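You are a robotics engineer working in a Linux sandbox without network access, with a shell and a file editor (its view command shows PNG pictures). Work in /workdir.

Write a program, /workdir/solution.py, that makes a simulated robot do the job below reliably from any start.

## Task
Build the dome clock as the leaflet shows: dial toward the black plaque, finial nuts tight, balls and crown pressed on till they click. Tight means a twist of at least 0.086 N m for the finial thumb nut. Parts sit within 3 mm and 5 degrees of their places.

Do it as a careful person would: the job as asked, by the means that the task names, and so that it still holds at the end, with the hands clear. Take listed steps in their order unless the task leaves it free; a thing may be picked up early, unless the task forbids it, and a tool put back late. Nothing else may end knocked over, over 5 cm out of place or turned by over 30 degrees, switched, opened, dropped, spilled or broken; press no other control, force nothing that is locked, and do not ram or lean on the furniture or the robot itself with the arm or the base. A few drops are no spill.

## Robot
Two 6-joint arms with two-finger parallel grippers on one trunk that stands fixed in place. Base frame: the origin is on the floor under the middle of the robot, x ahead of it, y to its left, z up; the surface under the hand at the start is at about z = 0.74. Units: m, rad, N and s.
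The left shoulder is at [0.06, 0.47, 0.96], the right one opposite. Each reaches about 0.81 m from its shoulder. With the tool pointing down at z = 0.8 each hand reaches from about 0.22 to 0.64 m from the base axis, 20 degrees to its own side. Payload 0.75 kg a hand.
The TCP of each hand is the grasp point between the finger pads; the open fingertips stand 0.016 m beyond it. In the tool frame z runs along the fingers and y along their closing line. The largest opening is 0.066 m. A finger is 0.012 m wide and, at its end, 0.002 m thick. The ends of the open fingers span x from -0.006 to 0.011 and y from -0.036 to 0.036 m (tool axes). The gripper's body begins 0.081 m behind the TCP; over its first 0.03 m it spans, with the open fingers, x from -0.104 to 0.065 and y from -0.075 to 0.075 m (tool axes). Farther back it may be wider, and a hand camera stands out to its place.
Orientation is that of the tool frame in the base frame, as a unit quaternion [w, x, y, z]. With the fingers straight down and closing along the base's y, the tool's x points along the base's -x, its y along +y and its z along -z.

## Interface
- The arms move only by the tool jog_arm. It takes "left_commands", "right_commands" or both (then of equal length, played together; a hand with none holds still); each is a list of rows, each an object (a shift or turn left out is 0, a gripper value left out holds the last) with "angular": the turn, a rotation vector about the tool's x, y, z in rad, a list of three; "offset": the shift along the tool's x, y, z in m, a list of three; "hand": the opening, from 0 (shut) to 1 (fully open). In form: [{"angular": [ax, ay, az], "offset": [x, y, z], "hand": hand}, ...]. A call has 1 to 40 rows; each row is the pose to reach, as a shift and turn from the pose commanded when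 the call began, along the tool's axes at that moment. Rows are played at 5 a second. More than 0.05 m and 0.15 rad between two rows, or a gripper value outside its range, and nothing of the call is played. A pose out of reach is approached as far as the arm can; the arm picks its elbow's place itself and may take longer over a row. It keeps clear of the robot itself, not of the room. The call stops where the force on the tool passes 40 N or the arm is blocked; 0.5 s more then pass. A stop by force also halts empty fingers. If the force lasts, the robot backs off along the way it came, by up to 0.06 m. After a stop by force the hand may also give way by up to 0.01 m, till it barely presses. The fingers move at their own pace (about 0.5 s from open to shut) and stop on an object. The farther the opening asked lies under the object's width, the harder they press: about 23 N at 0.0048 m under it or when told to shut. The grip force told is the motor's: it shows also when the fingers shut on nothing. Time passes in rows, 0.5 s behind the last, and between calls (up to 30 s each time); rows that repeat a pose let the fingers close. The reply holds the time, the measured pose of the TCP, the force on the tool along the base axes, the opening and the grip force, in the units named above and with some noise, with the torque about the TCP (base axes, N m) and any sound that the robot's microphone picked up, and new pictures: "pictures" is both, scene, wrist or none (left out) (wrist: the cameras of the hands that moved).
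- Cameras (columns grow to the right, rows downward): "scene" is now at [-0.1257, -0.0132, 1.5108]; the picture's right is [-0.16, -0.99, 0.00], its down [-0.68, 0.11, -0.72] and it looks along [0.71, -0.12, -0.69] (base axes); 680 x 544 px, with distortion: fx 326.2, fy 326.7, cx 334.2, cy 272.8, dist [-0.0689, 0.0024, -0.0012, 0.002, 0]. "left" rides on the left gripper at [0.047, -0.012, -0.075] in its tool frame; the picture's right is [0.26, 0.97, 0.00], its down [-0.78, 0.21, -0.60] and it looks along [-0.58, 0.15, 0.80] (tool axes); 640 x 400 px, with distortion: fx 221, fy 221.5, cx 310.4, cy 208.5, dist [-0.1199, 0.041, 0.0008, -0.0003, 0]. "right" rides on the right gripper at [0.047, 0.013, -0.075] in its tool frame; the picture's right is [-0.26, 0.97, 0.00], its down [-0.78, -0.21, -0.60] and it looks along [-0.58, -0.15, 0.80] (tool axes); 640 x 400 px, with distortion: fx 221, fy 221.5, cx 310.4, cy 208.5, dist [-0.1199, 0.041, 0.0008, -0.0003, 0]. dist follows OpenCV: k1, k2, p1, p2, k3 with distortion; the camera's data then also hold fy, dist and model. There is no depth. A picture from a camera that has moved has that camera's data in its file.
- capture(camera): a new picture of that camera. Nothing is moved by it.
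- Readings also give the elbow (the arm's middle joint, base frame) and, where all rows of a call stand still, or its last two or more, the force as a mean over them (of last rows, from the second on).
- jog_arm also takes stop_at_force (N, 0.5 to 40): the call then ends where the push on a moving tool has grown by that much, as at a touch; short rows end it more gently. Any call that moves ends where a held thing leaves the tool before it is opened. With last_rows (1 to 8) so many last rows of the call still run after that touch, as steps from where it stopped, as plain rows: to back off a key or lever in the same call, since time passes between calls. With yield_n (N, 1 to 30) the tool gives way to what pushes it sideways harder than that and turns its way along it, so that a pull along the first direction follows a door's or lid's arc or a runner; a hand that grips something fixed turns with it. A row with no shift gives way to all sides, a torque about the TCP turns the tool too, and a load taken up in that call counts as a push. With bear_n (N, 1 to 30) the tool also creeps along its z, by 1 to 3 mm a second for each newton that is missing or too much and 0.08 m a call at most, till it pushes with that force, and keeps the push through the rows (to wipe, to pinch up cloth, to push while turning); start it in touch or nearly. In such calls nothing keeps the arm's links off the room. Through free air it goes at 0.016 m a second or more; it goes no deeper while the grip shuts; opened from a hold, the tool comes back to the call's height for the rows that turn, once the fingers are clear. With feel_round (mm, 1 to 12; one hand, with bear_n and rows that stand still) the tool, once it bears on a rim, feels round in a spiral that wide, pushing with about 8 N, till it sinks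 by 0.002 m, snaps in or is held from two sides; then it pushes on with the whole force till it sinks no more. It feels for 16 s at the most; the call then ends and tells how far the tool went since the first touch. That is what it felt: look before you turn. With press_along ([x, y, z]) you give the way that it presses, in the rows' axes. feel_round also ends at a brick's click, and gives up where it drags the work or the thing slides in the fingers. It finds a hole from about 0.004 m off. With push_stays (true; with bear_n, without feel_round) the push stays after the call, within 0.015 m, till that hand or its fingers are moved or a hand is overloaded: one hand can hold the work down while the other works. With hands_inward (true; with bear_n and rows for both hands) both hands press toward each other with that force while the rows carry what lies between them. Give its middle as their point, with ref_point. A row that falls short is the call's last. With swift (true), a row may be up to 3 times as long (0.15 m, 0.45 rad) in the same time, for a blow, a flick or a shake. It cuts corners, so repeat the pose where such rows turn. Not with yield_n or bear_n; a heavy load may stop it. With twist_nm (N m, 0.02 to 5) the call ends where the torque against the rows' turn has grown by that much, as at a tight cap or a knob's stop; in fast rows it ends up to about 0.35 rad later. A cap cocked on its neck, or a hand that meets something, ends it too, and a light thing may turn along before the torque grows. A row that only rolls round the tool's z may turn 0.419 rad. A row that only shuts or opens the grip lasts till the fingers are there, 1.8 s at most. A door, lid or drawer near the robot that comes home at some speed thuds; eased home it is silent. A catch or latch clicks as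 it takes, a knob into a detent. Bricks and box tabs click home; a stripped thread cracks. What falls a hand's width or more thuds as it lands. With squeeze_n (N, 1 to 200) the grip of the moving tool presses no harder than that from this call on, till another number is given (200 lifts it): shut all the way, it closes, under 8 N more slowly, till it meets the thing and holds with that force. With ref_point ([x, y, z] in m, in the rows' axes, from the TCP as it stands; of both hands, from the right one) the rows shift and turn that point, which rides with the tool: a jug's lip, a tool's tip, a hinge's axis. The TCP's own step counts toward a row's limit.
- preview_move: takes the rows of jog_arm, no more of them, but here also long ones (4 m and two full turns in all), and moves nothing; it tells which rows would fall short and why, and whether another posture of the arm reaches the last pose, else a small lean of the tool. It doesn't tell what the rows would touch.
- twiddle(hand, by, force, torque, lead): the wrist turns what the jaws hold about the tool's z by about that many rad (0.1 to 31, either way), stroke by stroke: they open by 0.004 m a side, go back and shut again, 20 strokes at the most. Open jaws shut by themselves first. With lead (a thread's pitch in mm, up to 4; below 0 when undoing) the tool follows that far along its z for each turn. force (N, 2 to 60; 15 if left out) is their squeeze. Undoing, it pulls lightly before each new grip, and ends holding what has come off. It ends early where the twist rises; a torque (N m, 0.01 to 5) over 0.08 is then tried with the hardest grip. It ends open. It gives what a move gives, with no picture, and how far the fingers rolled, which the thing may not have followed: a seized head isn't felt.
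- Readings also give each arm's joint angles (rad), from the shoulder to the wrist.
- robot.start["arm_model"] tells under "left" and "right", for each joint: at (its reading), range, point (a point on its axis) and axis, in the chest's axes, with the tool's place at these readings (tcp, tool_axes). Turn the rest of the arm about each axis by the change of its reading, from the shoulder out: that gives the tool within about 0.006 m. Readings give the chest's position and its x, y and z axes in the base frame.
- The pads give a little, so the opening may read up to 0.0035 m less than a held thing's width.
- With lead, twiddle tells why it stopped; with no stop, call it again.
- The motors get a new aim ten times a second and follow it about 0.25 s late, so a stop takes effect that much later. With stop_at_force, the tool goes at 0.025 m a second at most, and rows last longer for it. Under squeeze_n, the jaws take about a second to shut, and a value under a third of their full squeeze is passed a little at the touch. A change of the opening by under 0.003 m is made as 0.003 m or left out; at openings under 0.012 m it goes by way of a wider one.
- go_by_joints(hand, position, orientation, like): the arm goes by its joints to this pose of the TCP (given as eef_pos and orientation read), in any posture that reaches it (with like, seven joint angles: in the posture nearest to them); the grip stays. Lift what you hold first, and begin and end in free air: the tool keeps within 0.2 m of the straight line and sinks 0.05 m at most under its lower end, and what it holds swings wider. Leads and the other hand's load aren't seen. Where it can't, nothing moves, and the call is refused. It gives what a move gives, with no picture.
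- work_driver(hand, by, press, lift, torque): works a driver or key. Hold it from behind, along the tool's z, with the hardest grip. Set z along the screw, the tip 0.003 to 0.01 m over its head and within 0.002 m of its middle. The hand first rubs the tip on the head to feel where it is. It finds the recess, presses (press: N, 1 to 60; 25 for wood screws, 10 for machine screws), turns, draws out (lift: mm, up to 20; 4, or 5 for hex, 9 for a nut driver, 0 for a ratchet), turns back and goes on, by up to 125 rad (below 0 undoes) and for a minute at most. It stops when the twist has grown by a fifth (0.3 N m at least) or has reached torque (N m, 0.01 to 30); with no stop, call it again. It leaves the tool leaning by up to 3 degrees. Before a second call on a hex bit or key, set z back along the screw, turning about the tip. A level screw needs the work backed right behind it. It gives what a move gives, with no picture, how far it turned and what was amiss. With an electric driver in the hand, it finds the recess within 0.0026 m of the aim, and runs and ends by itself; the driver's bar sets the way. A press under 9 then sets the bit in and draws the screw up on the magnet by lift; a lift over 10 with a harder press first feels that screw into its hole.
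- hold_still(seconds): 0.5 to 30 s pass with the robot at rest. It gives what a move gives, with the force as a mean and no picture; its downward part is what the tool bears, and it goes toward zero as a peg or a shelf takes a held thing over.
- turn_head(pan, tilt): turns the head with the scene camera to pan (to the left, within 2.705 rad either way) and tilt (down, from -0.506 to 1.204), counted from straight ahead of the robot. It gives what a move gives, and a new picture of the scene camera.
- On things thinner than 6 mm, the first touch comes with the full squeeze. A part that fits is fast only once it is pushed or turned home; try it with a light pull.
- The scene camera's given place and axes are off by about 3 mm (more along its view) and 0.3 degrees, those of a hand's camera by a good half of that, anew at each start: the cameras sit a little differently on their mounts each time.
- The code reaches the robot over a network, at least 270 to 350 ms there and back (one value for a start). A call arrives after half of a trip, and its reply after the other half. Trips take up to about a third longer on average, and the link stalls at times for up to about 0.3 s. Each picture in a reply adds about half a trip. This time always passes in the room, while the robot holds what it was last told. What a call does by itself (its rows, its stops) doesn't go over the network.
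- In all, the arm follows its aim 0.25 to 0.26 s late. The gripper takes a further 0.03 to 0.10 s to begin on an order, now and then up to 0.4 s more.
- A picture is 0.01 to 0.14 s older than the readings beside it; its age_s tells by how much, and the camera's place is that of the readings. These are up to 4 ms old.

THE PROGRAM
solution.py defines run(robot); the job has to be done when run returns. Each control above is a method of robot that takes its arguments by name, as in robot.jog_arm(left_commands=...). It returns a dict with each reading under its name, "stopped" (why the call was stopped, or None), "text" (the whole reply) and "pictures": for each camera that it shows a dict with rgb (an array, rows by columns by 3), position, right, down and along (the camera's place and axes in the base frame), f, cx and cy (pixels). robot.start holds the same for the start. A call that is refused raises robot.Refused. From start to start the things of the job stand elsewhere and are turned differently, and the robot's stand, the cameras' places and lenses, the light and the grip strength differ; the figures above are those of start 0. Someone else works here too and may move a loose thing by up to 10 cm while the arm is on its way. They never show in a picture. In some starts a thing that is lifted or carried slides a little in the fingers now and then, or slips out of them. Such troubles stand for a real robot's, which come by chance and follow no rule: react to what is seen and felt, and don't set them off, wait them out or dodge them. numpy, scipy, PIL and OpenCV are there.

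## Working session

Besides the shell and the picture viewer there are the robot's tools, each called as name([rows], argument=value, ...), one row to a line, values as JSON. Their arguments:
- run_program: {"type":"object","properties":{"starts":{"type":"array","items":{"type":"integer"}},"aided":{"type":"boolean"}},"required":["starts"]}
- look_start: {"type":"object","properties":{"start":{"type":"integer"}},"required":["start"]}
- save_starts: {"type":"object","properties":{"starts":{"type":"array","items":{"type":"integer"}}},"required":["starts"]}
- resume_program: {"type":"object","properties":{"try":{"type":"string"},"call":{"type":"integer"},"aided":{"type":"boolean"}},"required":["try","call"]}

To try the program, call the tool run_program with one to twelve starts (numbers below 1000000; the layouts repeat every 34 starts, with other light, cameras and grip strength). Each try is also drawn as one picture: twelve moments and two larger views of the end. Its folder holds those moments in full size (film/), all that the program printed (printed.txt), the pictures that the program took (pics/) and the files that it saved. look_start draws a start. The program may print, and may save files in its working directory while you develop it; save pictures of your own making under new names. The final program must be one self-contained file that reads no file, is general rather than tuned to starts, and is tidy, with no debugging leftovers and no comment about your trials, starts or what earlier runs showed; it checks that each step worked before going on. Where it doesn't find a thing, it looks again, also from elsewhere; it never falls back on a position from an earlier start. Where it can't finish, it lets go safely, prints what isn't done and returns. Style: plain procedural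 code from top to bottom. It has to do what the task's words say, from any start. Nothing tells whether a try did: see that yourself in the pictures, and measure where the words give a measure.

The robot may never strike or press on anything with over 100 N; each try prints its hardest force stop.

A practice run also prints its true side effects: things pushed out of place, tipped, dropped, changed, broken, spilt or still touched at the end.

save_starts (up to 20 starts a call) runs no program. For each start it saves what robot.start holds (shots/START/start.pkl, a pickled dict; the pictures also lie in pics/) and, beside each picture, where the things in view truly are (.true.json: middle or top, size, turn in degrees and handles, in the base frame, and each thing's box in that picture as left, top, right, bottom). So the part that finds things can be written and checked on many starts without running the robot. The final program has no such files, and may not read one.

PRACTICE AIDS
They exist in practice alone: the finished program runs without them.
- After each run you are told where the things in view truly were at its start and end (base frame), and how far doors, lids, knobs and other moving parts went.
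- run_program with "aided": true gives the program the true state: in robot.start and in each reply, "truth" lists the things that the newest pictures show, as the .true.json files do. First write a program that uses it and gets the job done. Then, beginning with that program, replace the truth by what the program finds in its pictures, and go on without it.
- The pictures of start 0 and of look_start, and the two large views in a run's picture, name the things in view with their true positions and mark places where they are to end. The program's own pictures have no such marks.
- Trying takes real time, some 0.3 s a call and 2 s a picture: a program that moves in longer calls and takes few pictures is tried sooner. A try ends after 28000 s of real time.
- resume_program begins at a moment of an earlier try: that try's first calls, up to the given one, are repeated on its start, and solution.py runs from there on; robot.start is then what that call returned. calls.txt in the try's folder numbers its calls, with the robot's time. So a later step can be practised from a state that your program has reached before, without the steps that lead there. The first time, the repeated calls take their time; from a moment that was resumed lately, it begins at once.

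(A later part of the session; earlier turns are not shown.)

```bash
cd /workdir; cat src/h_grips.py src/i_finding.py
```

```text
# ---------------------------------------------------------------- choosing a grip

SPOKES = 24
SPOKE = 2 * np.pi / SPOKES
LIFT = 0.08
LEANS = np.array([-40, -30, -15, 0, 15, 30, 40, 50, 60])
# Where a thing is taken: the height of the pads on it, how far beyond the TCP that lies, its width there (mm),
# how far the tool may lean (degrees), and on which of the SPOKES headings in the thing's own frame.
GRIPS = {
    "base": (35, 10, 17.4, 60, range(SPOKES)),
    "pendulum": (55, 6, 10.7, 50, range(SPOKES)),
    "ball": (8.8, 10, 19.6, 50, range(SPOKES)),
    "pillar": (60, 6, 15.5, 50, range(SPOKES)),
    "platform": (1.5, 9, 27.4, 30, (0, 12)),
    "nut": (9.5, 10.5, 15, 50, range(SPOKES)),
    "movement": (44, 6, 47.5, 50, (6, 18)),
    "crown": (20, 10.2, 16, 50, range(SPOKES)),
    "dome": (214, 7, 23.5, 60, range(SPOKES)),
}
LENGTH = {"nut": 28.0, "crown": 34.0}


def upright(pose):
    return tilt_of(pose) < 0.2


def heading_of(pose):
    """Where a thing's axis points if it lies or leans, else where its own x points."""
    return yaw_of(pose) if upright(pose) else float(np.arctan2(pose[1, 2], pose[0, 2]))


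def tool_rot(heading, lean):
    """With a lean above 0 the tool points along the heading, the camera beneath it."""
    return rot_z(heading) @ rot_y(-lean) @ FLIP[:3, :3]


def pinches_on(kind, pose):
    """Where the fingers may close on the thing: the heading's spoke, the point, its depth, the width (mm) and a cost.

    They close level and across the thing's axis, or at need along it. The base is taken by its socket, or by the
    socket and a rod together; the movement at need by its collar, a platform on the bare table with the very tips.
    """
    height, depth, width, _, spokes = GRIPS[kind]
    point, across = (0, 0, height), (SPOKES // 4, 3 * SPOKES // 4)
    if kind == "ball":
        return [(spoke, point, depth, width, 6 * (np.sin(tilt_of(pose)) * np.sin(spoke * SPOKE)) ** 2) for spoke in spokes]
    pinches = [(spoke, point, depth, width, 0.0) for spoke in (spokes if upright(pose) else (0, SPOKES // 2))]
    if kind in LENGTH and not upright(pose):
        pinches += [(spoke, (0, 0, LENGTH[kind] / 2), depth, LENGTH[kind], 2.0) for spoke in across]
    elif kind == "base":
        pinches += [(spoke, (side * (ROD + 2 - width / 2) / 2, 0, height), depth, ROD + 2 + width / 2, 0.0)
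                    for spoke in across for side in (-1, 1)]
    elif kind == "movement" and upright(pose):
        pinches += [(spoke, (0, 0, 68), 10.5, 14, 12.0) for spoke in range(0, SPOKES, 2)]
    elif kind == "platform":
        pinches += [(spoke, (0, 0, 1.2), 16, width, 2.0) for spoke in spokes]
    return pinches


def grips_on(kind, pose):
    """The grips that could take the thing where it is."""
    grips = []
    for lean in LEANS[np.abs(LEANS) <= GRIPS[kind][3]] * DEG:
        for spoke, point, depth, width, cost in pinches_on(kind, pose):
            rot = tool_rot(heading_of(pose) + spoke * SPOKE, lean)
            pad = MM * np.array([4.7 + 1.5 * np.sin(lean), 0, depth + 2 * abs(np.sin(lean))])
            if kind == "nut" and upright(pose) and lean == 0:
                pad[0] = 1 * MM  # near the axis that the wrist rolls about
            tool = pose_of(carry(pose, MM * np.array(point)) - rot @ pad, rot)
            grips.append({"grip": inverse(pose) @ tool, "pad": pad, "width": width * MM, "cost": cost,
                          "opening": min(WIDEST, (width + 13) * MM)})
    return grips


def all_round(pose, count=SPOKES):
    """The pose turned about the vertical through its origin, in so many steps."""
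    return [twisted(pose, np.r_[0, 0, 0, 0, 0, k * 2 * np.pi / count]) for k in range(count)]


def station(hand, tool, rise):
    """A place of the tool that is reached from so far straight above, with the cost of its postures."""
    path = joints_along(hand, (shifted(tool, share * rise * UP) for share in (0, 0.15, 0.4, 0.7, 1)))
    cost = np.inf
    if path and not any(hand == other and gap(tool, barred) < 0.03 and norm(twist_between(tool, barred)[3:]) < 0.4
                        for other, barred in ROOM["barred"]):
        cost = 0.5 * strain(path[0]) + 0.3 * strain(path[-1]) + 0.5 * tilt_of(tool @ FLIP) ** 2
        cost += 0.4 * max(0.0, 1.6 - path[0][2])  # a stretched arm is unsteady
    return {"hand": hand, "tool": tool, "rise": rise, "path": path, "cost": cost, "crowding": None}


def crowding(place, opening, cloud, own=None):
    """What it costs that things stand near the hand on its way down to a station."""
    if place["crowding"] is None:
        room = 1.0
        for q in place["path"]:
            room = min(room, clearance(place["hand"], q, opening, cloud, limit=0.012))
            if room < 0.001 or (own is not None and clearance(place["hand"], q, opening, own, limit=0.002) < 0.001):
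                room = 0.0
                break
        place["room"] = room
        place["crowding"] = np.inf if room < 0.001 else 3 * (1 - room / 0.012) ** 3
    return place["crowding"]


def plan_carry(thing, here, goals, drop, steepest=None):
    """The best way to take a thing from 'here' (None: it is in a hand already) and set it at one of the goals, or None.

    It is let down from 'drop' above the goal, the tool leaning by 'steepest' at most.
    """
    kind = thing["kind"]
    lowest = -np.cos(((GRIPS[kind][3] if steepest is None else steepest) + 4) * DEG)
    options, goals = [], np.array(goals)
    held = here is None and dict(thing["hold"], grip=inverse(thing["in_hand"]))
    for hand in [thing["where"]] if held else HANDS:
        sets = {}
        for grip in [held] if held else grips_on(kind, here):
            ends = [end for end in goals @ grip["grip"] if end[2, 2] < lowest]
            take = {"cost": 0.0, "crowding": 0.0} if held or not ends else station(hand, here @ grip["grip"], LIFT)
            for end in ends if take["cost"] < np.inf else ():
                key = np.floor(end[:3] * [100, 100, 100, 2000] + 0.37).tobytes()
                if key not in sets:
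                    sets[key] = station(hand, end, drop)
                options.append((grip["cost"] + take["cost"] + 1.5 * sets[key]["cost"], take, sets[key], grip))
    cloud, own, best = obstacles([thing["name"]]), carry(place_of(thing) if held else here, KINDS[kind]["skin"]).T, {"cost": np.inf}
    for cost, take, put_down, grip in sorted(options, key=lambda option: option[0]):
        if cost >= best["cost"]:
            break
        cost += crowding(take, grip["opening"], cloud, own)
        if cost < best["cost"]:
            cost += crowding(put_down, grip["opening"] - 0.004, cloud)
        if cost < best["cost"]:
            best = dict(grip, cost=cost, hand=put_down["hand"], take=take, set=put_down,
                        goal=put_down["tool"] @ inverse(grip["grip"]))
    return best if best["cost"] < np.inf else None


def resting(kind, spot, rot=np.eye(3)):
    """The pose of a thing that rests on the table so turned, its middle over the spot."""
    solid = KINDS[kind]["solid"]
    middle = rot @ solid["middle"]
    return pose_of([spot[0] - middle[0], spot[1] - middle[1], TABLE - (np.vstack(solid["corners"]) @ rot[2]).min()], rot)


def all_rests(kind, spot, rot=np.eye(3)):
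    return [resting(kind, spot, rot_z(k * SPOKE) @ rot) for k in range(SPOKES)]


def free_spots(thing):
    """Places on the table with room for the thing and a hand, the handiest first."""
    cloud, spots = obstacles([thing["name"]], [ROOM["reserved"]]).T, ROOM["table"]
    footprint = np.linalg.norm(KINDS[thing["kind"]]["hull"]["corners"][:, :2], axis=1).max()
    room = KDTree(cloud[:, :2]).query(spots, distance_upper_bound=0.2)[0] - max(footprint, 0.017)
    tall = KDTree(cloud[cloud[:, 2] > TABLE + 0.05, :2]).query(spots, distance_upper_bound=0.2)[0]
    reach = np.min([np.linalg.norm(spots - SHOULDER[hand][:2], axis=1) for hand in HANDS], axis=0)
    cost = (np.maximum(0.06 - room, 0) / 0.04) ** 2 + (np.maximum(0.14 - tall, 0) / 0.08) ** 2 + ((reach - 0.43) / 0.15) ** 2
    cost += np.linalg.norm(spots - place_of(thing)[:2, 3], axis=1) + 2 * np.abs(spots[:, 1])
    cost[(room < 0.018) | (ROOM["inside"] < footprint + 0.02)] = np.inf
    chosen = []
    while len(chosen) < 24 and cost.min() < np.inf:
        chosen.append(spots[cost.argmin()])
        cost[np.linalg.norm(spots - chosen[-1], axis=1) < 0.065] = np.inf
    return chosen


def starting_pose(thing):
    return None if thing["where"] in HANDS else place_of(thing)


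def plan_stop(thing, onward):
    """The best carry to a place on the table from where 'onward' has a plan, or else to one where it can be stood up."""
    kind, here, lay = thing["kind"], starting_pose(thing), thing["stay"]["pose"]
    spots, standing, lying = free_spots(thing), np.eye(3), lay[:3, :3]

    def stand_up(pose):
        return plan_carry(thing, pose, all_rests(kind, pose[:2, 3]), LIFT)

    ways = [(standing, onward)] if upright(lay) else [(lying, onward), (standing, onward), (lying, stand_up)]
    for rot, then in ways[:1] if kind == "crown" else ways:
        best = {"total": np.inf}
        for number, spot in enumerate(spots):
            rests = all_rests(kind, spot, rot)
            if best["total"] < 3 + 0.5 * number or not plan_carry(thing, here, rests, LIFT):
                continue
            for group in [rests] if rot is standing and not KINDS[kind]["turns"] else [[rest] for rest in rests[::2]]:
                later = then(group[0])
                first = later and later["cost"] < best["total"] and plan_carry(thing, here, group, LIFT)
                if first and first["cost"] + later["cost"] + 0.1 * number < best["total"]:
                    best = dict(first, total=first["cost"] + later["cost"] + 0.1 * number)
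        if best["total"] < np.inf:
            return best
    return None


# ---------------------------------------------------------------- finding things in pictures

BOARD_TOP = 0.008
PLATFORM_REST = 0.0195
# The parts in the order in which they are sought; the small ones are told apart together.
GROUPS = [["pillar 1", "pillar 2"], ["platform"], ["movement"], ["pendulum"], ["dome"],
          ["ball 1", "ball 2", "ball 3", "ball 4", "nut 1", "nut 2", "crown"]]
# How each kind may rest: the tilt of its axis and its turn about that (degrees), the count of headings to try,
# and how unlikely that is.
RESTS = {"ball": [(0, 0, 1, 0)], "nut": [(90, 0, 12, 0), (0, 0, 1, 0.12)], "crown": [(90, 0, 12, 0)],
         "pillar": [(0, 0, 1, 0), (90, 0, 18, 0.1)], "pendulum": [(0, 0, 32, 0), (35, 0, 30, 0.05), (111, 0, 24, 0.1)],
         "platform": [(0, 0, 24, 0)], "movement": [(0, 0, 16, 0), (90, -90, 16, 0.05), (90, 90, 16, 0.05)],
         "dome": [(0, 0, 1, 0)]}
CLOSE = 0.001  # a view is a close one where its pixels are smaller than this
BALL_RADIUS, BALL_CENTRE = 0.0103, 0.0084
BALL_TILTS = (0, 51, 71, 101, 124, 153, 180)  # at these a ball lies still
CIRCLE = np.c_[np.cos(np.arange(48) * np.pi / 24), np.sin(np.arange(48) * np.pi / 24)]
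# Points on the base's plaque and on the movement's dial: neither is brass, and both face their own -y.
FRONTS = {"base": box_piece((-9, -3, 3, 9), (-76.3,), (11.5, 13)), "movement": box_piece((-16, -8, 8, 16), (-18.4,), (24, 47))}


def largest_blob(mask):
    labels, _ = ndimage.label(ndimage.binary_opening(mask > 0.5, iterations=2))
    sizes = np.bincount(labels.ravel(), minlength=2)
    return np.argwhere(labels == 1 + sizes[1:].argmax())[:, ::-1]


def map_room(view):
    """Finds the table top and the leaflet that stands on it in the head's picture."""
    top = largest_blob(view["table"])
    if len(top) < 5000:
        raise RuntimeError("the table is not in sight")
    edges = ConvexHull(points_at_height(view, top, TABLE)[:, :2]).equations
    grid = np.stack(np.meshgrid(np.arange(0.1, 0.9, 0.01), np.arange(-0.8, 0.8, 0.01)), -1).reshape(-1, 2)
    below = points_at_height(view, np.stack(np.meshgrid(*map(np.arange, view["table"].shape[::-1])), -1), TABLE)
    room, shown = [-(points[..., :2] @ edges[:, :2].T + edges[:, 2]).max(-1) for points in (grid, below)]
    shown = shown > 0.01
    sides = edges[edges[:, 0] > -0.8]
    sought = np.minimum(-(grid @ sides[:, :2].T + sides[:, 2]).max(-1), np.minimum(room + 0.09, grid[:, 0] - 0.13))
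    labels, _ = ndimage.label(view["rgb"].min(2) > 1.25 * np.median(sample(view["rgb"], top[None, ::20])[..., 1]))
    sheet = shown & (labels == 1 + np.bincount(labels[shown], minlength=2)[1:].argmax())
    paper = largest_blob(ndimage.binary_closing(sheet, iterations=6))
    if len(paper) > 500:
        foot = np.array([(x, paper[paper[:, 0] == x, 1].max()) for x in np.unique(paper[:, 0])])
        foot = level = points_at_height(view, foot, TABLE)[:, :2]
        for limit in (0.04, 0.015, 0.006):
            slope, front = np.polyfit(level[:, 1], level[:, 0], 1)
            level = foot[foot[:, 0] < front + slope * foot[:, 1] + limit]
        wall = grid[(np.abs(grid[:, 0] - front - slope * grid[:, 1] - 0.05) < 0.055)
                    & (grid[:, 1] > level[:, 1].min() - 0.02) & (grid[:, 1] < level[:, 1].max() + 0.02)]
        ROOM["leaflet"] = np.array([[x, y, z] for x, y in wall[::2] for z in np.arange(TABLE, TABLE + 0.29, 0.02)])
        ROOM["stand"] = body_of(ROOM["leaflet"])
        sheet = cv2.fillConvexPoly(np.zeros_like(view["covered"]), cv2.convexHull(paper.astype(np.int32)), 1)
        shown &= sheet == 0
        behind = sample(sheet, pixels_of(view, np.c_[grid, np.full(len(grid), TABLE)])[None])[0] > 0
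        before = np.where(behind, 0, KDTree(wall).query(grid)[0])
        room, sought = np.minimum(room, before), np.minimum(sought, before + 0.01)
    near = np.min([np.linalg.norm(grid - SHOULDER[hand][:2], axis=1) for hand in HANDS], axis=0) < 0.78
    free = near & (room > 0.001)
    ROOM.update(table=grid[free], inside=room[free], sought=grid[near & (sought > 0.025)], shown=shown)


def find_wood(view):
    """Finds the board and the crown's block in the head's picture, by their colour and sizes."""
    wood = ndimage.binary_closing(view["wood"] * ROOM["shown"], iterations=2)
    for name, height, least, turn in (("board", BOARD_TOP, 1000, 0.06), ("block", 0.015, 60, 0.3)):
        blob = largest_blob(wood)
        if name not in THINGS and len(blob) > least:
            (x, y), (long, wide), angle = cv2.minAreaRect(points_at_height(view, blob, TABLE + height)[:, :2].astype(np.float32))
            put(name, pose_of([x, y, TABLE], rot_z((angle + 90 * (wide > long)) * DEG)), doubt_of(0.008, turn))
        if name in THINGS:
            grown = place_of(THINGS[name]) @ np.diag([1.2, 1.2, 1.2, 1])
            wood &= paint(view, KINDS[name]["solid"], grown, np.zeros_like(view["covered"])) == 0


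def find_disc(view):
    """Finds the base in the head's picture as the largest patch of brass; how it is turned stays open."""
    blob = largest_blob(view["brass"] * ROOM["shown"])
    if len(blob) < 400:
        raise RuntimeError("the base is not in sight")
    middle = np.median(points_at_height(view, blob, TABLE + 0.02), axis=0)
    turn = place_of(THINGS["base"])[:3, :3] if "base" in THINGS else None
    put_disc(pose_of([middle[0], middle[1], TABLE], turn), 0.015)


def find_rods(views, within):
    """Turns the base, by 'within' at most, so that its rods stand where the views show thin pale tips."""
    base, yaws = place_of(THINGS["base"]), np.arange(-within, within, DEG)
    tips = np.array([carry(spun(base, yaw), box_piece((-ROD, ROD), (0,), (ROD_TOP - 10, ROD_TOP - 4))) for yaw in yaws])
    for view in views:
        locate(view)
        blue = view["rgb"][..., 2]
        view["thin"] = np.clip(cv2.GaussianBlur(blue - cv2.morphologyEx(blue, cv2.MORPH_OPEN, np.ones((9, 9))), (0, 0), 1.5), 0, 30)
    THINGS["base"]["stay"]["sightings"] = []
    put("base", spun(base, yaws[votes(views, tips, "thin")[0].sum(1).argmax()]), doubt_of(0.002, 0.04))
    for view in views:
        notice(view, ["base"])


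def support(kind, spots):
    """How high above the table a thing rests at these spots."""
    if "board" not in THINGS:
        return np.zeros(spots.shape[:-1])
    board = place_of(THINGS["board"])
    local = np.abs((spots - board[:2, 3]) @ board[:2, :2])
    return (local < [0.115, 0.085]).all(-1) * (PLATFORM_REST if kind == "platform" else BOARD_TOP)


def brass_spots(views, kind, count):
    """The places where most views agree on brass at the height of such a thing's middle."""
    low, high = ROOM["sought"].min(0) - 0.02, ROOM["sought"].max(0) + 0.02
    grid = np.stack(np.meshgrid(*[np.arange(a, b, 0.003) for a, b in zip(low, high)]), -1)
    height = {"pendulum": 0.016, "nut": 0.008, "crown": 0.008}.get(kind, outer_body(kind)["middle"][2])
    shown, seen = votes(views, np.dstack([grid, TABLE + height + support(kind, grid)]))
    share = ndimage.gaussian_filter(shown / (seen + 0.3), {"pendulum": 4, "platform": 5, "movement": 4}.get(kind, 1.5))
    peaks = (share == ndimage.maximum_filter(share, 7)) & (share > 0.2)
    spots = grid[peaks][np.argsort(-share[peaks])]
    return spots[KDTree(ROOM["sought"]).query(spots)[0] < 0.01][:count]


def coarseness(view, point, radius=0.0):
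    """The size of a pixel at the point; infinite unless it is in sight, with what lies within the radius."""
    points = point + radius * np.array([[0, 0, 0], [1, 0, 0], [-1, 0, 0], [0, 1, 0], [0, -1, 0]])
    return norm(point - view["pose"][:3, 3]) / view["focal"][0] if in_sight(view, pixels_of(view, points)).all() else np.inf


def likeness(views, kind, pose):
    """How well such a thing at about this pose explains the nearest views, and where they would have it."""
    body, stuff = KINDS[kind]["features"][0]
    sizes = np.array([coarseness(view, carry(pose, body["middle"])) for view in views])
    total, weights, place = 0.0, 1e-9, 1e-9 * pose[:3, 3]
    for k in np.argsort(sizes)[:min(4, np.isfinite(sizes).sum())]:
        score, moved = match(views[k], body, stuff, pose, 0.006 + 0.2 * body["radius"])
        total, weights, place = total + score / sizes[k], weights + 1 / sizes[k], place + moved[:3, 3] / sizes[k]
    return total / (weights + 50), pose_of(place / weights, pose[:3, :3])


def rests_at(views, kind, spot):
    """The ways in which such a thing may rest at the spot, each with its score, the likeliest first."""
    options = []
    for tilt, turn, count, odd in RESTS[kind]:
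        for k in range(count if tilt else count // max(KINDS[kind]["turns"], 1)):
            rot = rot_z(k * 2 * np.pi / count) @ rot_y(tilt * DEG) @ rot_z(turn * DEG)
            score, pose = likeness(views, kind, shifted(resting(kind, spot, rot), support(kind, spot) * UP))
            options.append((score - odd, pose))
    return sorted(options, key=lambda option: -option[0])


def edge_fit(view, kind, pose):
    """The share of the outline that a close view bears out once a resting thing is fitted from this pose, and the fit."""
    features = KINDS[kind]["features"]
    spread = doubt_of(0.002, 0.2 if KINDS[kind]["turns"] or not upright(pose) else 0.002)
    found = fit(view, features, pose, spread, (8, 6, 4, 3, 2))
    plain = fit(view, [(body, "any") for body, _ in features], found["pose"], spread / 3, (3, 2))
    return (found["share"] + plain["share"]) / 2, found["pose"]


def likeliest(views, kind, spot):
    """The score and pose of the best way for such a thing to rest at the spot; the edges in a close view count too."""
    options = rests_at(views, kind, spot)
    sizes = [coarseness(view, carry(options[0][1], outer_body(kind)["middle"]), 0.018) for view in views]
    if min(sizes) > CLOSE:
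        return options[0]
    fits = [(score, *edge_fit(views[np.argmin(sizes)], kind, pose)) for score, pose in options[:6]]
    return max(((score + share - 0.6, pose) for score, share, pose in fits), key=lambda option: option[0])


def put_at_rest(name, pose, shift, turn):
    """Notes a thing on the table; the turn of a round one that stands upright doesn't matter."""
    return put(name, pose, doubt_of(shift, turn if KINDS[kind_named(name)]["turns"] or not upright(pose) else 0.002))


def find(names, views):
    """Seeks the named things among the brass that nothing else accounts for, and that no other kind explains better."""
    kinds = [kind_named(name) for name in names]
    rivals = {kind_named(name) for group in GROUPS if names[0] in group for name in group}
    for name in set(names) & set(THINGS):
        THINGS.pop(name)["stay"]["sightings"] = []
    for view in views:
        locate(view)
    clear = [without_others(view, glass=True) for view in views]
    spots = brass_spots(clear, kinds[0], 2 * len(names) + 6)
    rests = {kind: [likeliest(clear, kind, spot) for spot in spots] for kind in rivals}
    scores = {kind: np.array([score for score, _ in rests[kind]]) for kind in rivals}
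    best = np.max(list(scores.values()), axis=0)
    table = np.array([scores[kind] - 2 * np.maximum(best - scores[kind] - 0.12, 0) for kind in kinds])
    for row, column in zip(*linear_sum_assignment(table, maximize=True)):
        if table[row, column] > 0.4:
            put_at_rest(names[row], rests[kinds[row]][column][1], 0.004, 0.25)
    for view in views:
        notice(view, names)


def refit(thing, view):
    """Fits the likeliest ways of resting to the edges in a close view, and keeps the best. False if none suits."""
    name, kind, was, best = thing["name"], thing["kind"], place_of(thing), (0.0, None)
    clear = without_others(view, name)
    for bonus, pose in [(0.1, was)] + [(0.0, pose) for _, pose in rests_at([clear], kind, middle_of(thing)[:2])[:6]]:
        share, pose = edge_fit(clear, kind, pose)
        best = max(best, (share + likeness([clear], kind, pose)[0] + bonus, pose), key=lambda option: option[0])
    if best[0] < 1.05:
        return False
    if np.abs(twist_between(was, best[1])[3:]).max() > 0.05 or gap(was, best[1]) > 0.002:
        thing["stay"]["sightings"] = []
        put_at_rest(name, best[1], 0.002, 0.05)
    elif name in view["seen"]:
        return True
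    return bool(notice(view, [name]))


def find_turn(thing, first, views, within):
    """Finds how a part on the base is turned and tilted, by fits from many guesses round the first."""
    best = (-1.0, None)
    tilts = (-0.06, 0, 0.06) if thing["kind"] == "pendulum" else (0,)
    spread = doubt_of(0.0007, 0.05, 0.04 if thing["kind"] == "pendulum" else 0.003, 0.0004)
    for view in views:
        locate(view)
    for yaw in np.arange(-within, within + DEG, 4 * DEG):
        for tilt in [(x, y) for x in tilts for y in tilts]:
            found = fit(views[0], thing["features"], twisted(pose_of(first[:3, 3], rot_z(yaw_of(first) + yaw)),
                                                             np.r_[0, 0, 0, tilt, 0]), spread, (4, 3, 2))
            counts = [fit(view, thing["features"], found["pose"], spread / 4, (2,))["count"] for view in views[1:]]
            best = max(best, (found["count"] + sum(counts), found["pose"]), key=lambda option: option[0])
    features, where = thing["features"], thing["where"]
    put(thing["name"], best[1], spread / [1, 1, 1, 2, 2, 2]).update(features=features, where=where)
    return sum(thing["name"] in notice(view, [thing["name"]]) for view in views)


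def front_evidence(thing, views):
    """Above 0 if the views show the plaque or the dial where the thing's pose has it, below 0 if they show it opposite."""
    evidence = 0.0
    for sign, pose in ((1, place_of(thing)), (-1, spun(place_of(thing), np.pi))):
        points = carry(pose, FRONTS[thing["kind"]])
        for view in views:
            facing = -unit(view["pose"][:3, 3] - points[0]) @ pose[:3, 1]
            blueness, seen = votes([without_others(view, thing["name"])], points[None], "blueness")
            if facing > 0.3 and seen.all():
                sharp = min(1.5, 0.001 / coarseness(view, points[0]))
                evidence += sign * facing * sharp * np.clip((np.median(blueness) - 0.53) / 0.15, -1.5, 1.5)
    return evidence


def square_to(directions):
    """Two directions that are square to each of these, and to one another."""
    first = unit(np.cross(directions, [0.6, 0.48, 0.64]))
    return np.stack([first, np.cross(directions, first)], -2)


def ball_rim(view, centre):
    """Where the view has a ball's centre, the ways from there to its outline, and how far that lies outside a sphere's."""
    for reach in (8, 5, 4):
        out = CIRCLE @ square_to(unit(view["pose"][:3, 3] - centre))
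        pixels = pixels_of(view, centre + BALL_RADIUS * out)
        slope = (pixels_of(view, centre + (BALL_RADIUS + MM) * out) - pixels) / MM
        offsets, found = edge_offsets(view, pixels, unit(slope), "brass", reach)
        if found.sum() < len(CIRCLE) / 2:
            return None
        offsets, out, step = (offsets / np.linalg.norm(slope, axis=1))[found], out[found], np.zeros(4)
        slopes = np.c_[out, np.ones(len(out))]
        for width in (0.002, 0.001, 0.0005, 0.0004):
            weighted = slopes.T / (1 + ((offsets - slopes @ step) / width) ** 2) ** 2
            step = np.linalg.solve(weighted @ slopes + np.diag([0.1, 0.1, 0.1, 3]), weighted @ offsets)
        centre = centre + step[:3]
    return centre, out, offsets - slopes @ step


def flat_evidence(view, flats, centre, out, offsets):
    """For each way that a ball's flat may face: does the outline show a cut there, and the picture a dark hole?"""
    beyond = np.arccos(BALL_CENTRE / BALL_RADIUS) - np.arccos(np.clip(flats @ out.T, -1, 1))
    cut = BALL_RADIUS * (np.cos(np.maximum(beyond, 0)) - 1)
    by_outline = (np.log1p((offsets / 0.0005) ** 2) - np.log1p(((offsets - cut) / 0.0005) ** 2)).sum(1) / 25
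    middles, ring = centre + BALL_CENTRE * flats[:, None], MM * CIRCLE[::3] @ square_to(flats)
    hole, face = pixels_of(view, middles + np.hstack([0.8 * ring, 1.9 * ring])), pixels_of(view, middles + 4.6 * ring)
    light = np.log(view["rgb"][..., 0] + 12)
    dark = np.percentile(sample(light, face), 20, axis=1) - np.percentile(sample(light, hole), 20, axis=1)
    facing = (unit(view["pose"][:3, 3] - middles[:, 0]) * flats).sum(1) * in_sight(view, face).all(1)
    return by_outline + 2 * np.clip((facing - 0.25) / 0.3, 0, 1) * (np.clip(dark, -0.05, 0.5) - 0.15)


def ball_pose(views, centre):
    """How a ball at about this centre lies by these views, and by what margin; None if fewer than three show it."""
    rots = np.array([rot_z(heading) @ rot_y(tilt * DEG) for tilt in BALL_TILTS
                     for heading in np.arange(0, 360 if tilt else 1, 5) * DEG])
    rims = [(view, rim) for view in views for rim in [ball_rim(view, centre)] if rim]
    if len(rims) < 3:
        return None, 0.0
    squares = [square_to(unit(rim[0] - view["pose"][:3, 3])) for view, rim in rims]
    centre = np.linalg.lstsq(np.vstack(squares), np.hstack([square @ rim[0] for square, (_, rim) in zip(squares, rims)]),
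                             rcond=None)[0]
    floor = TABLE + support("ball", centre[:2])
    scores = sum(flat_evidence(view, -rots[:, :, 2], *rim) for view, rim in rims)
    scores[0] += np.clip((floor + 0.00915 - centre[2]) / 0.004, -0.3, 0.25)  # on its flat a ball stands lower
    best = scores.argmax()
    centre[2] = floor + (BALL_RADIUS if best else BALL_CENTRE)
    others = rots[:, :, 2] @ rots[best, :, 2] < np.cos(35 * DEG)
    return pose_of(centre - BALL_CENTRE * rots[best, :, 2], rots[best]), scores[best] - scores[others].max()


def turn_about(thing):
    """Takes a thing's front to be where its back was thought to be; what it carries stays where it is."""
    for rider in riders(thing["name"]):
        rider["mount"] = spun(np.eye(4), np.pi) @ rider["mount"]
    put(thing["name"], spun(place_of(thing), np.pi), doubt_of(0.002, 0.03))
```

```bash
cd /workdir; cat src/j_looking.py
```

```text
# ---------------------------------------------------------------- going to look

# Poses of the left hand (the right one mirrors them) from which its camera overlooks the table: x, y, heading, lean.
OVERLOOKS = ((0.36, 0.38, 0, -15), (0.45, 0.42, -90, 0), (0.40, 0.20, -30, -15), (0.40, 0.12, 30, 0))


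def take_in(view):
    """Measures what the view shows, and forgets the loose things that it shows to be gone."""
    view["seen"] = notice(view)
    for thing in list(THINGS.values()):
        if thing["where"] == "loose" and thing["name"] not in view["seen"] and gone(thing, view):
            if thing["name"] == "base":
                raise RuntimeError("the base is no longer where it was")
            lose(thing)
    return view


def look(hand):
    return take_in(picture(hand))


def look_for(thing, hand):
    """Takes a picture with the hand, and tells whether it shows the thing; one that may have toppled is fitted afresh."""
    view = look(hand)
    seen = thing["name"] in view["seen"]
    if thing["name"] not in THINGS or thing["where"] != "loose" or thing["kind"] not in RESTS:
        return thing["name"] in THINGS and (seen or thing["where"] == "built")
    if seen and thing["kind"] in ("ball", "platform", "movement", "dome"):
        return True
    return refit(thing, view) or seen


def park():
    for hand in HANDS:
        travel(hand, PARKED)


def overview():
    park()
    return view_of(order("turn_head", pan=0.0, tilt=0.85), "scene")


def open_wide(hand):
    if not held_by(hand) and width_now(hand) < WIDEST - 0.004:
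        set_opening(hand, WIDEST)


def high_views():
    views = []
    for hand in HANDS:
        side = -MIRROR[hand]
        for x, y, heading, lean in () if held_by(hand) else OVERLOOKS:
            tool = pose_of([x, side * y, TABLE + 0.29], tool_rot(side * heading * DEG, lean * DEG))
            views.append(look_from(hand, true_joints(hand, tool)))
    return views


def blocked(point, eye, cloud):
    """True if something stands between the eye and the point's neighbourhood."""
    line, cloud = unit(eye - point), cloud.T - point
    along = cloud @ line
    near = (along > 0.07) & (along < norm(eye - point))
    return bool((np.linalg.norm(cloud[near] - along[near, None] * line, axis=1) < 0.012).any())


def viewpoint(point, distance, earlier=(), hands=HANDS, side=None, low=False):
    """A hand and its joint angles for a picture of the point from about so far, or None.

    The picture is to be unlike the earlier views, to look along the line 'side' either way if that is given,
    and to be taken from low down if that is asked for.
    """
    options, cloud = [], obstacles()
    sights = [unit(point - view["pose"][:3, 3]) for view in earlier]
    for hand in hands:
        here, busy = joints_now(hand), bool(held_by(hand))
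        for lean, heading, more in product((-30, -10, 10, 30, 45), range(0, 360, 20), (0, 0.05, 0.12)):
            rot = tool_rot(heading * DEG, lean * DEG)
            tool = pose_of(point - (distance + more) * rot[:, 2], rot)
            q, sight = true_joints(hand, tool), unit(point - carry(tool, MOUNT[hand][:3, 3]))
            if strain(q) < 2:
                cost = strain(q) + 15 * more + 0.1 * norm(q - here) + (-3 * sight[2] if low else 0.2 * abs(lean - 5) * DEG) + 3 * busy
                cost += sum(2 * np.exp(-(norm(sight - other) / 0.6) ** 2) for other in sights)
                options.append((cost + (0 if side is None else 4 * (1 - abs(sight @ side))), hand, q))
    best = (np.inf, None)
    for cost, hand, q in sorted(options, key=lambda option: option[0]):
        if cost < best[0] and clearance(hand, q, WIDEST, cloud, load_of(hand), 0.03) > 0.02:
            eye = carry(true_tool(hand, q), MOUNT[hand][:3, 3])
            best = min(best, (cost + 3 * blocked(point, eye, cloud), (hand, q)), key=lambda option: option[0])
    return best[1]


def look_from(hand, q):
    open_wide(hand)
    travel(hand, q)
    return picture(hand)


def look_at(point, distance, earlier=(), side=None):
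    place = viewpoint(point, distance, earlier, HANDS, side)
    if not place:
        raise RuntimeError("no hand can get a look there")
    return look_from(*place)


def missing():
    return [names for names in ([name for name in group if name not in THINGS] for group in GROUPS) if names]


def vague(name, views, limit):
    clear = (without_others(view, name, glass=True) for view in views)
    return name in THINGS and not any(coarseness(view, middle_of(THINGS[name]), 0.018) < limit for view in clear)


def confirm(names, views):
    """Adds views from close by till they bear out where the named parts were found; what stays vague is dropped."""
    first = len(views)
    for _ in range(3):
        count = len(views)
        for name in names:
            if vague(name, views, CLOSE):
                views += close_views([middle_of(THINGS[name])], 0.07, 1, views[first:])
        if len(views) == count:
            break
        find(names, views)
    for name in names:
        if name in THINGS and min(coarseness(view, middle_of(THINGS[name])) for view in views) > 1.5 * CLOSE:
            del THINGS[name]


def close_views(points, distance, count, earlier=()):
    """So many views of each of the points, as far as the hands can get them, unlike the earlier ones from near by."""
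    views = []
    for point in np.array(points):
        for _ in range(count):
            near = [view for view in [*earlier, *views] if norm(view["pose"][:3, 3] - point) < distance + 0.16]
            place = viewpoint(point, distance, near)
            if place:
                views.append(take_in(look_from(*place)))
    return views


def blind_spots(views):
    """A few places in the midst of those parts of the table that the views hide or show too coarsely."""
    spots, sharpness, chosen = np.c_[ROOM["sought"], np.full(len(ROOM["sought"]), TABLE + 0.008)], 0, []
    for view in views:
        clear = without_others(view, glass=True)
        pixel = np.linalg.norm(spots - view["pose"][:3, 3], axis=1) / view["focal"][0]
        sharpness += in_sight(clear, pixels_of(clear, spots)) * (0.004 / pixel) ** 2
    free = KDTree(obstacles()[:2].T).query(spots[:, :2], distance_upper_bound=0.02)[0] > 0.008
    spots = spots[(sharpness < 1) & free]
    while len(spots) > 3 and len(chosen) < 4:
        chosen.append(spots[KDTree(spots).query_ball_point(spots, 0.08, return_length=True).argmax()])
        spots = spots[np.linalg.norm(spots - chosen[-1], axis=1) > 0.1]
    return chosen


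def more_views(stage, views):
    """Further views in the search for the missing parts, ever farther afield."""
    if stage == 0:
        return []
    if stage == 1:
        return close_views([carry(LOST[name], outer_body(kind_named(name))["middle"])
                            for names in missing() for name in names if name in LOST], 0.17, 3)
    if stage == 2:
        return close_views(blind_spots(views), 0.15, 2)
    if stage == 3:
        return [take_in(view) for view in high_views()]
    return close_views([[x, y, TABLE] for x in (0.28, 0.55) for y in (-0.45, -0.15, 0.15, 0.45)], 0.2, 1)


def search(views):
    """Finds the missing parts: in these views, else round where they were last, else anywhere on the table."""
    for stage in range(5):
        if stage == 3 and any(name not in THINGS for name in GROUPS[-1]):
            for thing in [THINGS[name] for name in GROUPS[-1] if name in THINGS and THINGS[name]["where"] == "loose"]:
                lose(thing)  # one small part may have been taken for another
        count = len(views)
        views += more_views(stage, views)
        sought = missing() if stage == 0 or len(views) > count else []
        for names in sought:
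            find(names, views)
        for names in sought:
            confirm(names, views)
        if ["movement"] in sought and "movement" in THINGS and upright(place_of(THINGS["movement"])):
            check_front("movement")
        if not missing():
            return


def survey():
    """Finds everything on the table, and with that the errors of the arms and cameras."""
    for hand in HANDS:
        play(hand, [shifted(ARMS[hand]["aim"], max(0.01, TABLE + 0.32 - ARMS[hand]["aim"][2, 3]) * UP)])
    views = [overview()]
    map_room(views[0])
    find_disc(views[0])
    find_wood(views[0])
    views += high_views()
    for view in views:
        notice(view)
    find_rods(views, np.pi / 2)
    search(views)
    if "board" in THINGS and "platform" in THINGS:
        if carry(inverse(place_of(THINGS["board"])), middle_of(THINGS["platform"]))[1] < 0:
            turn_about(THINGS["board"])


def take_stock():
    """Looks the table over again after something was lost or moved."""
    view = overview()
    if "base" not in notice(view) or gone(THINGS["base"], view):
        find_disc(view)
        notice(view, ["base"])
    take_in(view)
    find_wood(view)
    if built("pendulum") and not built("dome") or not turn_known():
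        settle_base(60 * DEG)
    search([view])


def settle_base(within):
    """Measures the base from several sides. It may have turned by 'within', which its rods show, or the platform on them."""
    put_disc(place_of(THINGS["base"]), 0.006)
    views, free = [], [hand for hand in HANDS if not held_by(hand)]
    for hand in sorted(free * 2, key=lambda hand: (parked(hand), hand)):
        place = viewpoint(middle_of(THINGS["base"]) + 0.03 * UP, 0.13, views, [hand])
        if place:
            views.append(look_from(*place))
    if not any(["base" in take_in(view)["seen"] for view in views]):
        raise RuntimeError("the base is not where it was expected")
    if built("platform"):
        examine_top(within)
    else:
        find_rods(views, within)


def check_front(name):
    """Makes sure, from the side, which way the plaque or the dial faces. False if that can't be made out."""
    thing, views = THINGS[name], []
    for count in range(4):
        views.append(take_in(look_at(middle_of(thing), 0.13, views, side=place_of(thing)[:3, 1])))
        if name not in THINGS:
            raise RuntimeError("the %s is not where it was" % name)
        evidence = front_evidence(thing, views)
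        if abs(evidence) > (0.8 if count < 3 else 0.3):
            if evidence < 0:
                turn_about(thing)
            return True
    return False


def examine_ball(name):
    """Looks at a loose ball from low down on several sides, till it is clear where its flat with the hole is."""
    views, pose = [], None
    for _ in range(8):
        centre = carry(place_of(THINGS[name]), BALL_CENTRE * UP)
        place = viewpoint(centre, 0.045, views, low=True)
        if not place:
            break
        view = look_from(*place)
        view["seen"] = notice(view, [other for other in THINGS if other != name])
        if gone(THINGS[name], view):
            break
        views.append(without_others(view, name, glass=True))
        for view in views:
            view["pose"] = camera_pose(view)
        pose, margin = ball_pose(views, centre)
        if margin > 0.18:
            break
    if pose is None:
        lose(THINGS[name])
        raise RuntimeError("the ball is not where it was")
    THINGS[name]["stay"]["sightings"] = []
    put_at_rest(name, pose, 0.001, 0.05)
    for view in views:
        notice(view, [name])


def examine(name, within):
    """Measures a part on the base from two sides, or more at need; it may have turned by 'within'."""
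    was, views = place_of(watch("base", doubt_of(0.002, 0.03))), []
    thing = watch(name, doubt_of(0.001))
    pose = place_of(thing)
    for count in range(4):
        views.append(look_at(carry(pose, thing["features"][0][0]["middle"]), 0.075, views))
        notice(views[-1], ["base"])
        slid = (place_of(THINGS["base"])[:3, 3] - was[:3, 3]) * [1, 1, 0]
        if count and find_turn(thing, shifted(pose, slid), views, within) >= 2:
            return thing
    fasten(thing, "base", place_of(THINGS["base"]) @ inverse(was) @ pose)
    raise RuntimeError("the %s doesn't show on the base as it should" % name)


def examine_top(within):
    """The platform, or the movement on it, shows how the base stands, also once the nuts hide the rods."""
    top, base = THINGS["movement" if built("movement") else "platform"], THINGS["base"]
    turn = yaw_of(place_of(top)) - yaw_of(place_of(base))
    pose = place_of(examine(top["name"], within))
    put("base", pose_of(place_of(base)[:3, 3], rot_z(yaw_of(pose) - turn)), doubt_of(0.001, 0.01))
    fasten(top, "base", pose)


def sits(thing, heights=(0.0,)):
    """True if a close view shows the small part where it was put on the clock, or one of these heights above that."""
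    views, features = [], [(outer_body(thing["kind"]), "any")]
    for _ in range(3):
        views.append(look_at(middle_of(thing), 0.07, views))
        poses = [shifted(place_of(thing), height * UP) for height in heights]
        if any(fit(views[-1], features, pose, doubt_of(0.001, 0.002, 0.01, 0.001), (3, 2, 2))["share"] > 0.6 for pose in poses):
            return True
    return False
```

```bash
cd /workdir; cat src/k_handling.py src/m_run.py
```

```text
# ---------------------------------------------------------------- taking things and setting them down

# Where a part is tried when it doesn't go in at once.
SEARCH = [np.zeros(3)] * 3 + [radius * MM * np.array([np.cos(a), np.sin(a), 0])
                              for radius, count in ((1.4, 5), (2.5, 5)) for a in np.arange(count) * 2 * np.pi / count + radius]


def tool_for(thing, pose, height=0.0):
    """The tool's pose that has the held thing so high above this pose."""
    return shifted(pose, height * UP) @ inverse(thing["in_hand"])


def squared(in_hand, plan):
    """A pose in the hand once the pads have centred the thing and turned it square to them."""
    pinch = carry(plan["grip"], plan["pad"])
    rot = rot_between(in_hand[:3, :3] @ plan["grip"][:3, 1], np.array([0, 1.0, 0])) @ in_hand[:3, :3]
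    return pose_of(carry(in_hand, pinch) * [1, 0, 1] - rot @ pinch, rot)


def measure_held(thing, view, shift):
    """Corrects the thing's pose in the hand by a picture.

    It is taken to be within about 'shift' of where it was, unless it clearly shows to have slid farther between the pads.
    """
    kind, tool = thing["kind"], view["tool"]
    pose, features, lever = tool @ thing["in_hand"], KINDS[kind]["features"], np.eye(6)
    lever[:3, 3:] = np.cross(np.eye(3), thing["in_hand"][:3, 3] - thing["hold"]["pad"]).T
    axes = np.kron(np.eye(2), tool[:3, :3]) @ lever

    def spread(shift, turn):
        sideways = min(0.3 * turn, 0.006)
        return axes @ np.diag(np.array([shift, 0.0005, shift, sideways, turn, sideways]) ** 2) @ axes.T

    near = spread(shift, 0.002 if kind in ("ball", "dome") else 20 * shift)
    found = good_fit(view, features, pose, near, 0.55)
    if not found:
        across = unit(np.cross(thing["hold"]["pad"] - MOUNT[view["camera"]][:3, 3], [0, 1, 0]))
        turns = np.array([0] if kind == "ball" else [-0.12, 0, 0.12])
        starts = [twisted(pose, axes @ np.r_[slip * across, 0, turn, 0]) for slip in np.arange(-5, 6, 2.5) * MM for turn in turns]
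        fits = [good_fit(view, features, start, spread(0.0015, 0.002 + 0.4 * turns.max()), 0.65, (7, 5, 3, 2)) for start in starts]
        least = 0.12 + fit(view, [(body, "any") for body, _ in features], pose, near)["share"]
        found = max((found for found in fits if found and found["share"] > least), key=lambda found: found["share"], default=None)
    if found:
        thing["in_hand"] = inverse(tool) @ found["pose"]
    return bool(found)


def lower(hand, goal, heights, steer=0.55):
    """Steps down through these heights above the goal, steering with the wrist. False at a touch."""
    for height in heights:
        if not sink(hand, shifted(goal, height * UP)):
            return False
        nudge(hand, steer * np.clip(miss(hand, goal), -0.003, 0.003))
    return True


def rise(hand, height):
    """Straight up, slowly at first."""
    start = tool_now(hand)
    if height > 0.02:
        slide(hand, shifted(start, 0.012 * UP), pace=0.006, learn=False)
    return slide(hand, shifted(start, height * UP), pace=0.015)


def reach_for(thing, plan):
    """Brings the open fingers round the thing, making sure on the way that it is still there."""
    hand, was = plan["hand"], place_of(known(thing["name"]))
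    ARMS[hand]["point"] = plan["pad"]
    open_wide(hand)
    travel(hand, plan["take"]["path"][-1])
    seen = look_for(thing, hand)
    set_opening(hand, plan["opening"])
    for height in (0.035, 0.018):
        if not seen and thing["where"] == "loose" and thing["name"] != "base":
            lose(thing)
        if not seen or gap(was, place_of(thing)) > 0.008 or norm(twist_between(was, place_of(thing))[3:]) > 0.3:
            raise RuntimeError("the %s is not where it was" % thing["kind"])
        slide(hand, shifted(place_of(thing) @ plan["grip"], height * UP))
        if height > 0.02:
            seen = look_for(thing, hand) or thing["name"] in THINGS
    lower(hand, place_of(thing) @ plan["grip"], (0.011, 0.005, 0))


def grasp(thing, plan):
    """Shuts the fingers on the thing, and checks by their opening that they have it."""
    hand = plan["hand"]
    reach_for(thing, plan)
    set_opening(hand, 0)
    if abs(width_now(hand) - plan["width"]) > 0.003:
        set_opening(hand, plan["opening"])
        if thing["where"] == "loose" and thing["name"] != "base":
            lose(thing)
        raise RuntimeError("the fingers didn't shut on the %s" % thing["kind"])


def take(thing, plan):
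    hand = plan["hand"]
    grasp(thing, plan)
    thing.update(where=hand, in_hand=squared(inverse(tool_now(hand)) @ place_of(thing), plan), width=plan["width"],
                 hold={key: plan[key] for key in ("pad", "width", "opening")} | {"cost": 0.0})
    rise(hand, LIFT)
    measure_held(thing, picture(hand), 0.001)


def bring(thing, plan, goal):
    """Carries the held thing to the top of the plan's way down to the goal."""
    hand = plan["hand"]
    ARMS[hand]["point"] = thing["in_hand"][:3, 3]
    q = true_joints(hand, tool_for(thing, goal, plan["set"]["rise"]), plan["set"]["path"][-1])
    travel(hand, plan["set"]["path"][-1] if q is None else q)


def set_down(thing, plan):
    """Sets the held thing on the table at the plan's goal and sees where it came to rest."""
    hand, goal = plan["hand"], plan["goal"]
    bring(thing, plan, goal)
    measure_held(thing, look(hand), 0.0007)
    for height in (0.03, 0.012):
        slide(hand, tool_for(thing, goal, height))
    lower(hand, tool_for(thing, goal), (0.005, 0.002, 0, -0.002))
    put_at_rest(thing["name"], goal, 0.003, 0.2)
    set_opening(hand, plan["opening"] - 0.004)
    rise(hand, LIFT)
    open_wide(hand)
    if not look_for(thing, hand):
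        lose(thing)
        raise RuntimeError("the %s didn't stay where it was set down" % thing["kind"])


def shift_aside(name, onward):
    """Moves the thing to a free place from which 'onward' has a good plan. False if there is none."""
    thing = known(name)
    plan = plan_stop(thing, onward)
    if plan and thing["where"] not in HANDS:
        take(thing, plan)
    if plan:
        set_down(thing, plan)
    return bool(plan)


def has_grip(thing):
    """True if a hand can take the thing where it is."""
    here, cloud = place_of(thing), obstacles([thing["name"]])
    own = carry(here, KINDS[thing["kind"]]["skin"]).T
    places = [(station(hand, here @ grip["grip"], LIFT), grip) for hand in HANDS for grip in grips_on(thing["kind"], here)]
    return any(place["cost"] < 3 and crowding(place, grip["opening"], cloud, own) < 2
               for place, grip in sorted(places, key=lambda pair: pair[0]["cost"]))


def put_away(thing):
    """Moves a thing to a free place from which it can be taken again."""
    return shift_aside(thing["name"], lambda pose: plan_carry(thing, pose, all_round(pose, 4), LIFT))


def grip_with(thing, other, pose):
    """True if a hand could take the thing, were the other one at this pose."""
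    stay = other["stay"]
    other["stay"] = dict(stay, pose=pose)
    free = has_grip(thing)
    other["stay"] = stay
    return free


def clear_round(thing):
    """Moves away the loose part that keeps the hands from the thing. False if there is none."""
    here = place_of(thing)
    others = [other for other in THINGS.values() if other is not thing and other["where"] == "loose"
              and other["kind"] not in ("base", *FIXTURES) and gap(place_of(other), here) < 0.3]
    for other in sorted(others, key=lambda other: gap(place_of(other), here) - outer_body(other["kind"])["middle"][2]):
        def onward(pose):
            return grip_with(thing, other, pose) and plan_carry(other, pose, all_round(pose, 4), LIFT)

        if grip_with(thing, other, pose_of()) and shift_aside(other["name"], onward):
            return True
    return False


def make_ready(name, onward):
    """The plan that 'onward' makes for the thing, after stops on the table to turn it or bring it nearer where need be."""
    for stops in range(5):
        thing = known(name)
        plan = onward(starting_pose(thing))
        if plan and plan["cost"] < 6 + 3 * stops:
            return plan
        if not (thing["where"] == "loose" and not has_grip(thing) and clear_round(thing)) and not shift_aside(name, onward):
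            break
    if not plan:
        raise RuntimeError("no hand can bring the %s to its place" % kind_named(name))
    return plan


def let_down(hand, goal, entry, short):
    """Lets the held thing down till the tool is at the goal, or 'short' of it; it meets its mate 'entry' above the goal.

    Tells whether it got there.
    """
    def height():
        return -miss(hand, goal)[2]

    lower(hand, goal, entry + np.array([0.014, 0.009, 0.004]))
    near = np.arange(entry - 0.001, max(entry - 0.010, short + 0.002), -0.004)
    lower(hand, goal, [*near, *np.arange(entry - 0.022, short + 0.006, -0.015), short + 0.001], steer=0)
    for _ in range(30):
        before = height()
        if before < short - 0.003 or not press(hand, goal, 7) or before - height() < 0.001:
            break
    return height() < short + min(0.3 * entry, 0.0025 + 0.04 * entry)


def seat_part(name, host, mounts, entry, drop, short=0.0):
    """Fetches a part and lets it down onto its host, at the handiest of these poses in the host's frame.

    Once it is let go there it counts as built.
    """
    def onward(pose):
        return plan_carry(THINGS[name], pose, [levelled(place_of(THINGS[host]) @ mount) for mount in mounts], drop)

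    watch("base", doubt_of(0.001, 0.015))
    plan = make_ready(name, onward)
    thing, hand = known(name), plan["hand"]
    mount = min(mounts, key=lambda mount: norm(twist_between(place_of(THINGS[host]) @ mount, plan["goal"])))
    if thing["where"] not in HANDS:
        preview(plan)
        take(thing, plan)

    def seat():
        return levelled(place_of(THINGS[host]) @ mount)

    bring(thing, plan, seat())
    NOW["part"], thing["clicked"], thing["tight"] = thing, False, False
    for height in np.linspace(drop, entry + 0.022, 2 + int((drop - entry) / 0.06))[1:]:
        measure_held(thing, look(hand), 0.0007)
        slide(hand, tool_for(thing, seat(), height))
    for attempt, offset in enumerate(SEARCH):
        was, view = tool_for(thing, seat()), look(hand)
        measure_held(thing, view, 0.0007)
        if attempt and host == "pendulum":
            find_turn(watch(host, doubt_of(0.001)), place_of(THINGS[host]), [view], 20 * DEG)
        if norm(twist_between(was, tool_for(thing, seat())) * [1, 1, 0, 0.1, 0.1, 0.1]) > 0.002:
            for height in (0.032, 0.022):
                slide(hand, shifted(tool_for(thing, seat(), entry + height), offset), pace=0.01)
        rocked = (levelled(place_of(THINGS[host])) @ mount)[2, 3] - seat()[2, 3]
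        if let_down(hand, shifted(tool_for(thing, seat()), offset), entry, short + rocked) or thing["clicked"]:
            fasten(thing, host, place_of(THINGS[host]) @ mount)
            leave(plan)
            return
        for height in (0.035, 0.026):
            slide(hand, shifted(tool_for(thing, seat(), entry + height), offset), pace=0.01)
        if host != "pendulum":
            watch(host, doubt_of(0.0007, 0.012))
    slide(hand, tool_for(thing, seat(), drop))
    put_away(thing)
    raise RuntimeError("the %s doesn't go on" % thing["kind"])


def preview(plan):
    """A look at the seat with the empty hand, from the posture in which the part will come."""
    hand, cloud = plan["hand"], obstacles()
    for q in plan["set"]["path"][-2:]:
        if clearance(hand, q, WIDEST, cloud) > 0.008:
            open_wide(hand)
            travel(hand, q)
            look(hand)
            return


def leave(plan):
    """Lets go of a part that has been seated."""
    set_opening(plan["hand"], plan["opening"] - 0.004)
    rise(plan["hand"], min(plan["set"]["rise"], LIFT))


def press_on(thing, top, opening):
    """Presses on the thing's top with the fingertips, harder and harder till it clicks."""
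    point, cloud, places = np.array([0.0045, 0, 0.016]), obstacles([thing["name"]]), []
    for hand in HANDS:
        for lean in (0, 15 * DEG):
            for heading in np.arange(SPOKES) * SPOKE:
                rot = tool_rot(heading, lean)
                place = station(hand, pose_of(carry(place_of(thing), top * UP) - rot @ point, rot), 0.05)
                if place["path"]:
                    places.append((place["cost"] + 4 * lean + 0.1 * norm(place["path"][-1] - joints_now(hand)), place))
    places = [(cost + crowding(place, opening, cloud), place) for cost, place in sorted(places, key=lambda pair: pair[0])[:40]]
    cost, place = min(places, key=lambda pair: pair[0], default=(np.inf, None))
    if cost == np.inf:
        raise RuntimeError("no hand can press on the %s" % thing["kind"])
    hand, goal = place["hand"], place["tool"]
    ARMS[hand]["point"] = point
    set_opening(hand, opening)
    travel(hand, place["path"][-1])
    for height in (0.032, 0.018):
        slide(hand, shifted(goal, height * UP))
    lower(hand, goal, (0.013, 0.008, 0.003))
    lower(hand, goal, (0, -0.003), steer=0)
    for force in (6, 10, 14, 18, 22, 26, 30):
        if thing["clicked"] or norm(miss(hand, goal)) > 0.009 or not press(hand, goal, force):
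            break
    rise(hand, 0.05)


# ---------------------------------------------------------------- the whole job

ATTEMPTS = 10


def stand_back():
    """After a mishap, a hand that is down among the things lets go of what isn't its load, and rises clear of them."""
    for hand in HANDS:
        if not parked(hand):
            rest(hand)
            if not held_by(hand) and width_now(hand) < 0.05:
                set_opening(hand, width_now(hand) + 0.009)
            for _ in range(6):
                room = clearance(hand, joints_now(hand), width_now(hand), obstacles(), load_of(hand), 0.03)
                low = room < 0.025 or tool_now(hand)[2, 3] < TABLE + 0.07
                if not low or not joints_along(hand, [shifted(tool_now(hand), 0.04 * UP)], joints_now(hand)):
                    break
                rise(hand, 0.04)


def give_up():
    """Sets down what a hand still holds, and takes the arms away."""
    for action in (stand_back, unload, park):
        try:
            action()
        except (RuntimeError, NOW["robot"].Refused) as trouble:
            print("While giving up:", trouble)


def unload():
    for thing in filter(None, map(held_by, HANDS)):
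        shift_aside(thing["name"], lambda pose: {"cost": 0.0})


def carry_out(title, step):
    """Does one step; after a mishap it looks the table over and goes on from where things then are."""
    for attempt in range(ATTEMPTS):
        try:
            if attempt:
                stand_back()
            if step is not survey and (attempt or missing()):
                take_stock()
            step()
            return True
        except (RuntimeError, NOW["robot"].Refused) as trouble:
            print("At %s: %s." % (title, trouble))
    return False


def run(robot):
    NOW.update(robot=robot, reply=robot.start)
    for hand in HANDS:
        ARMS[hand]["aim"] = read_pose(robot.start, hand)
    for number, (title, step) in enumerate(STEPS):
        if not carry_out(title, step):
            give_up()
            print("Not done:", ", ".join(title for title, _ in STEPS[number:]))
            return
    print("The clock is built.")
```

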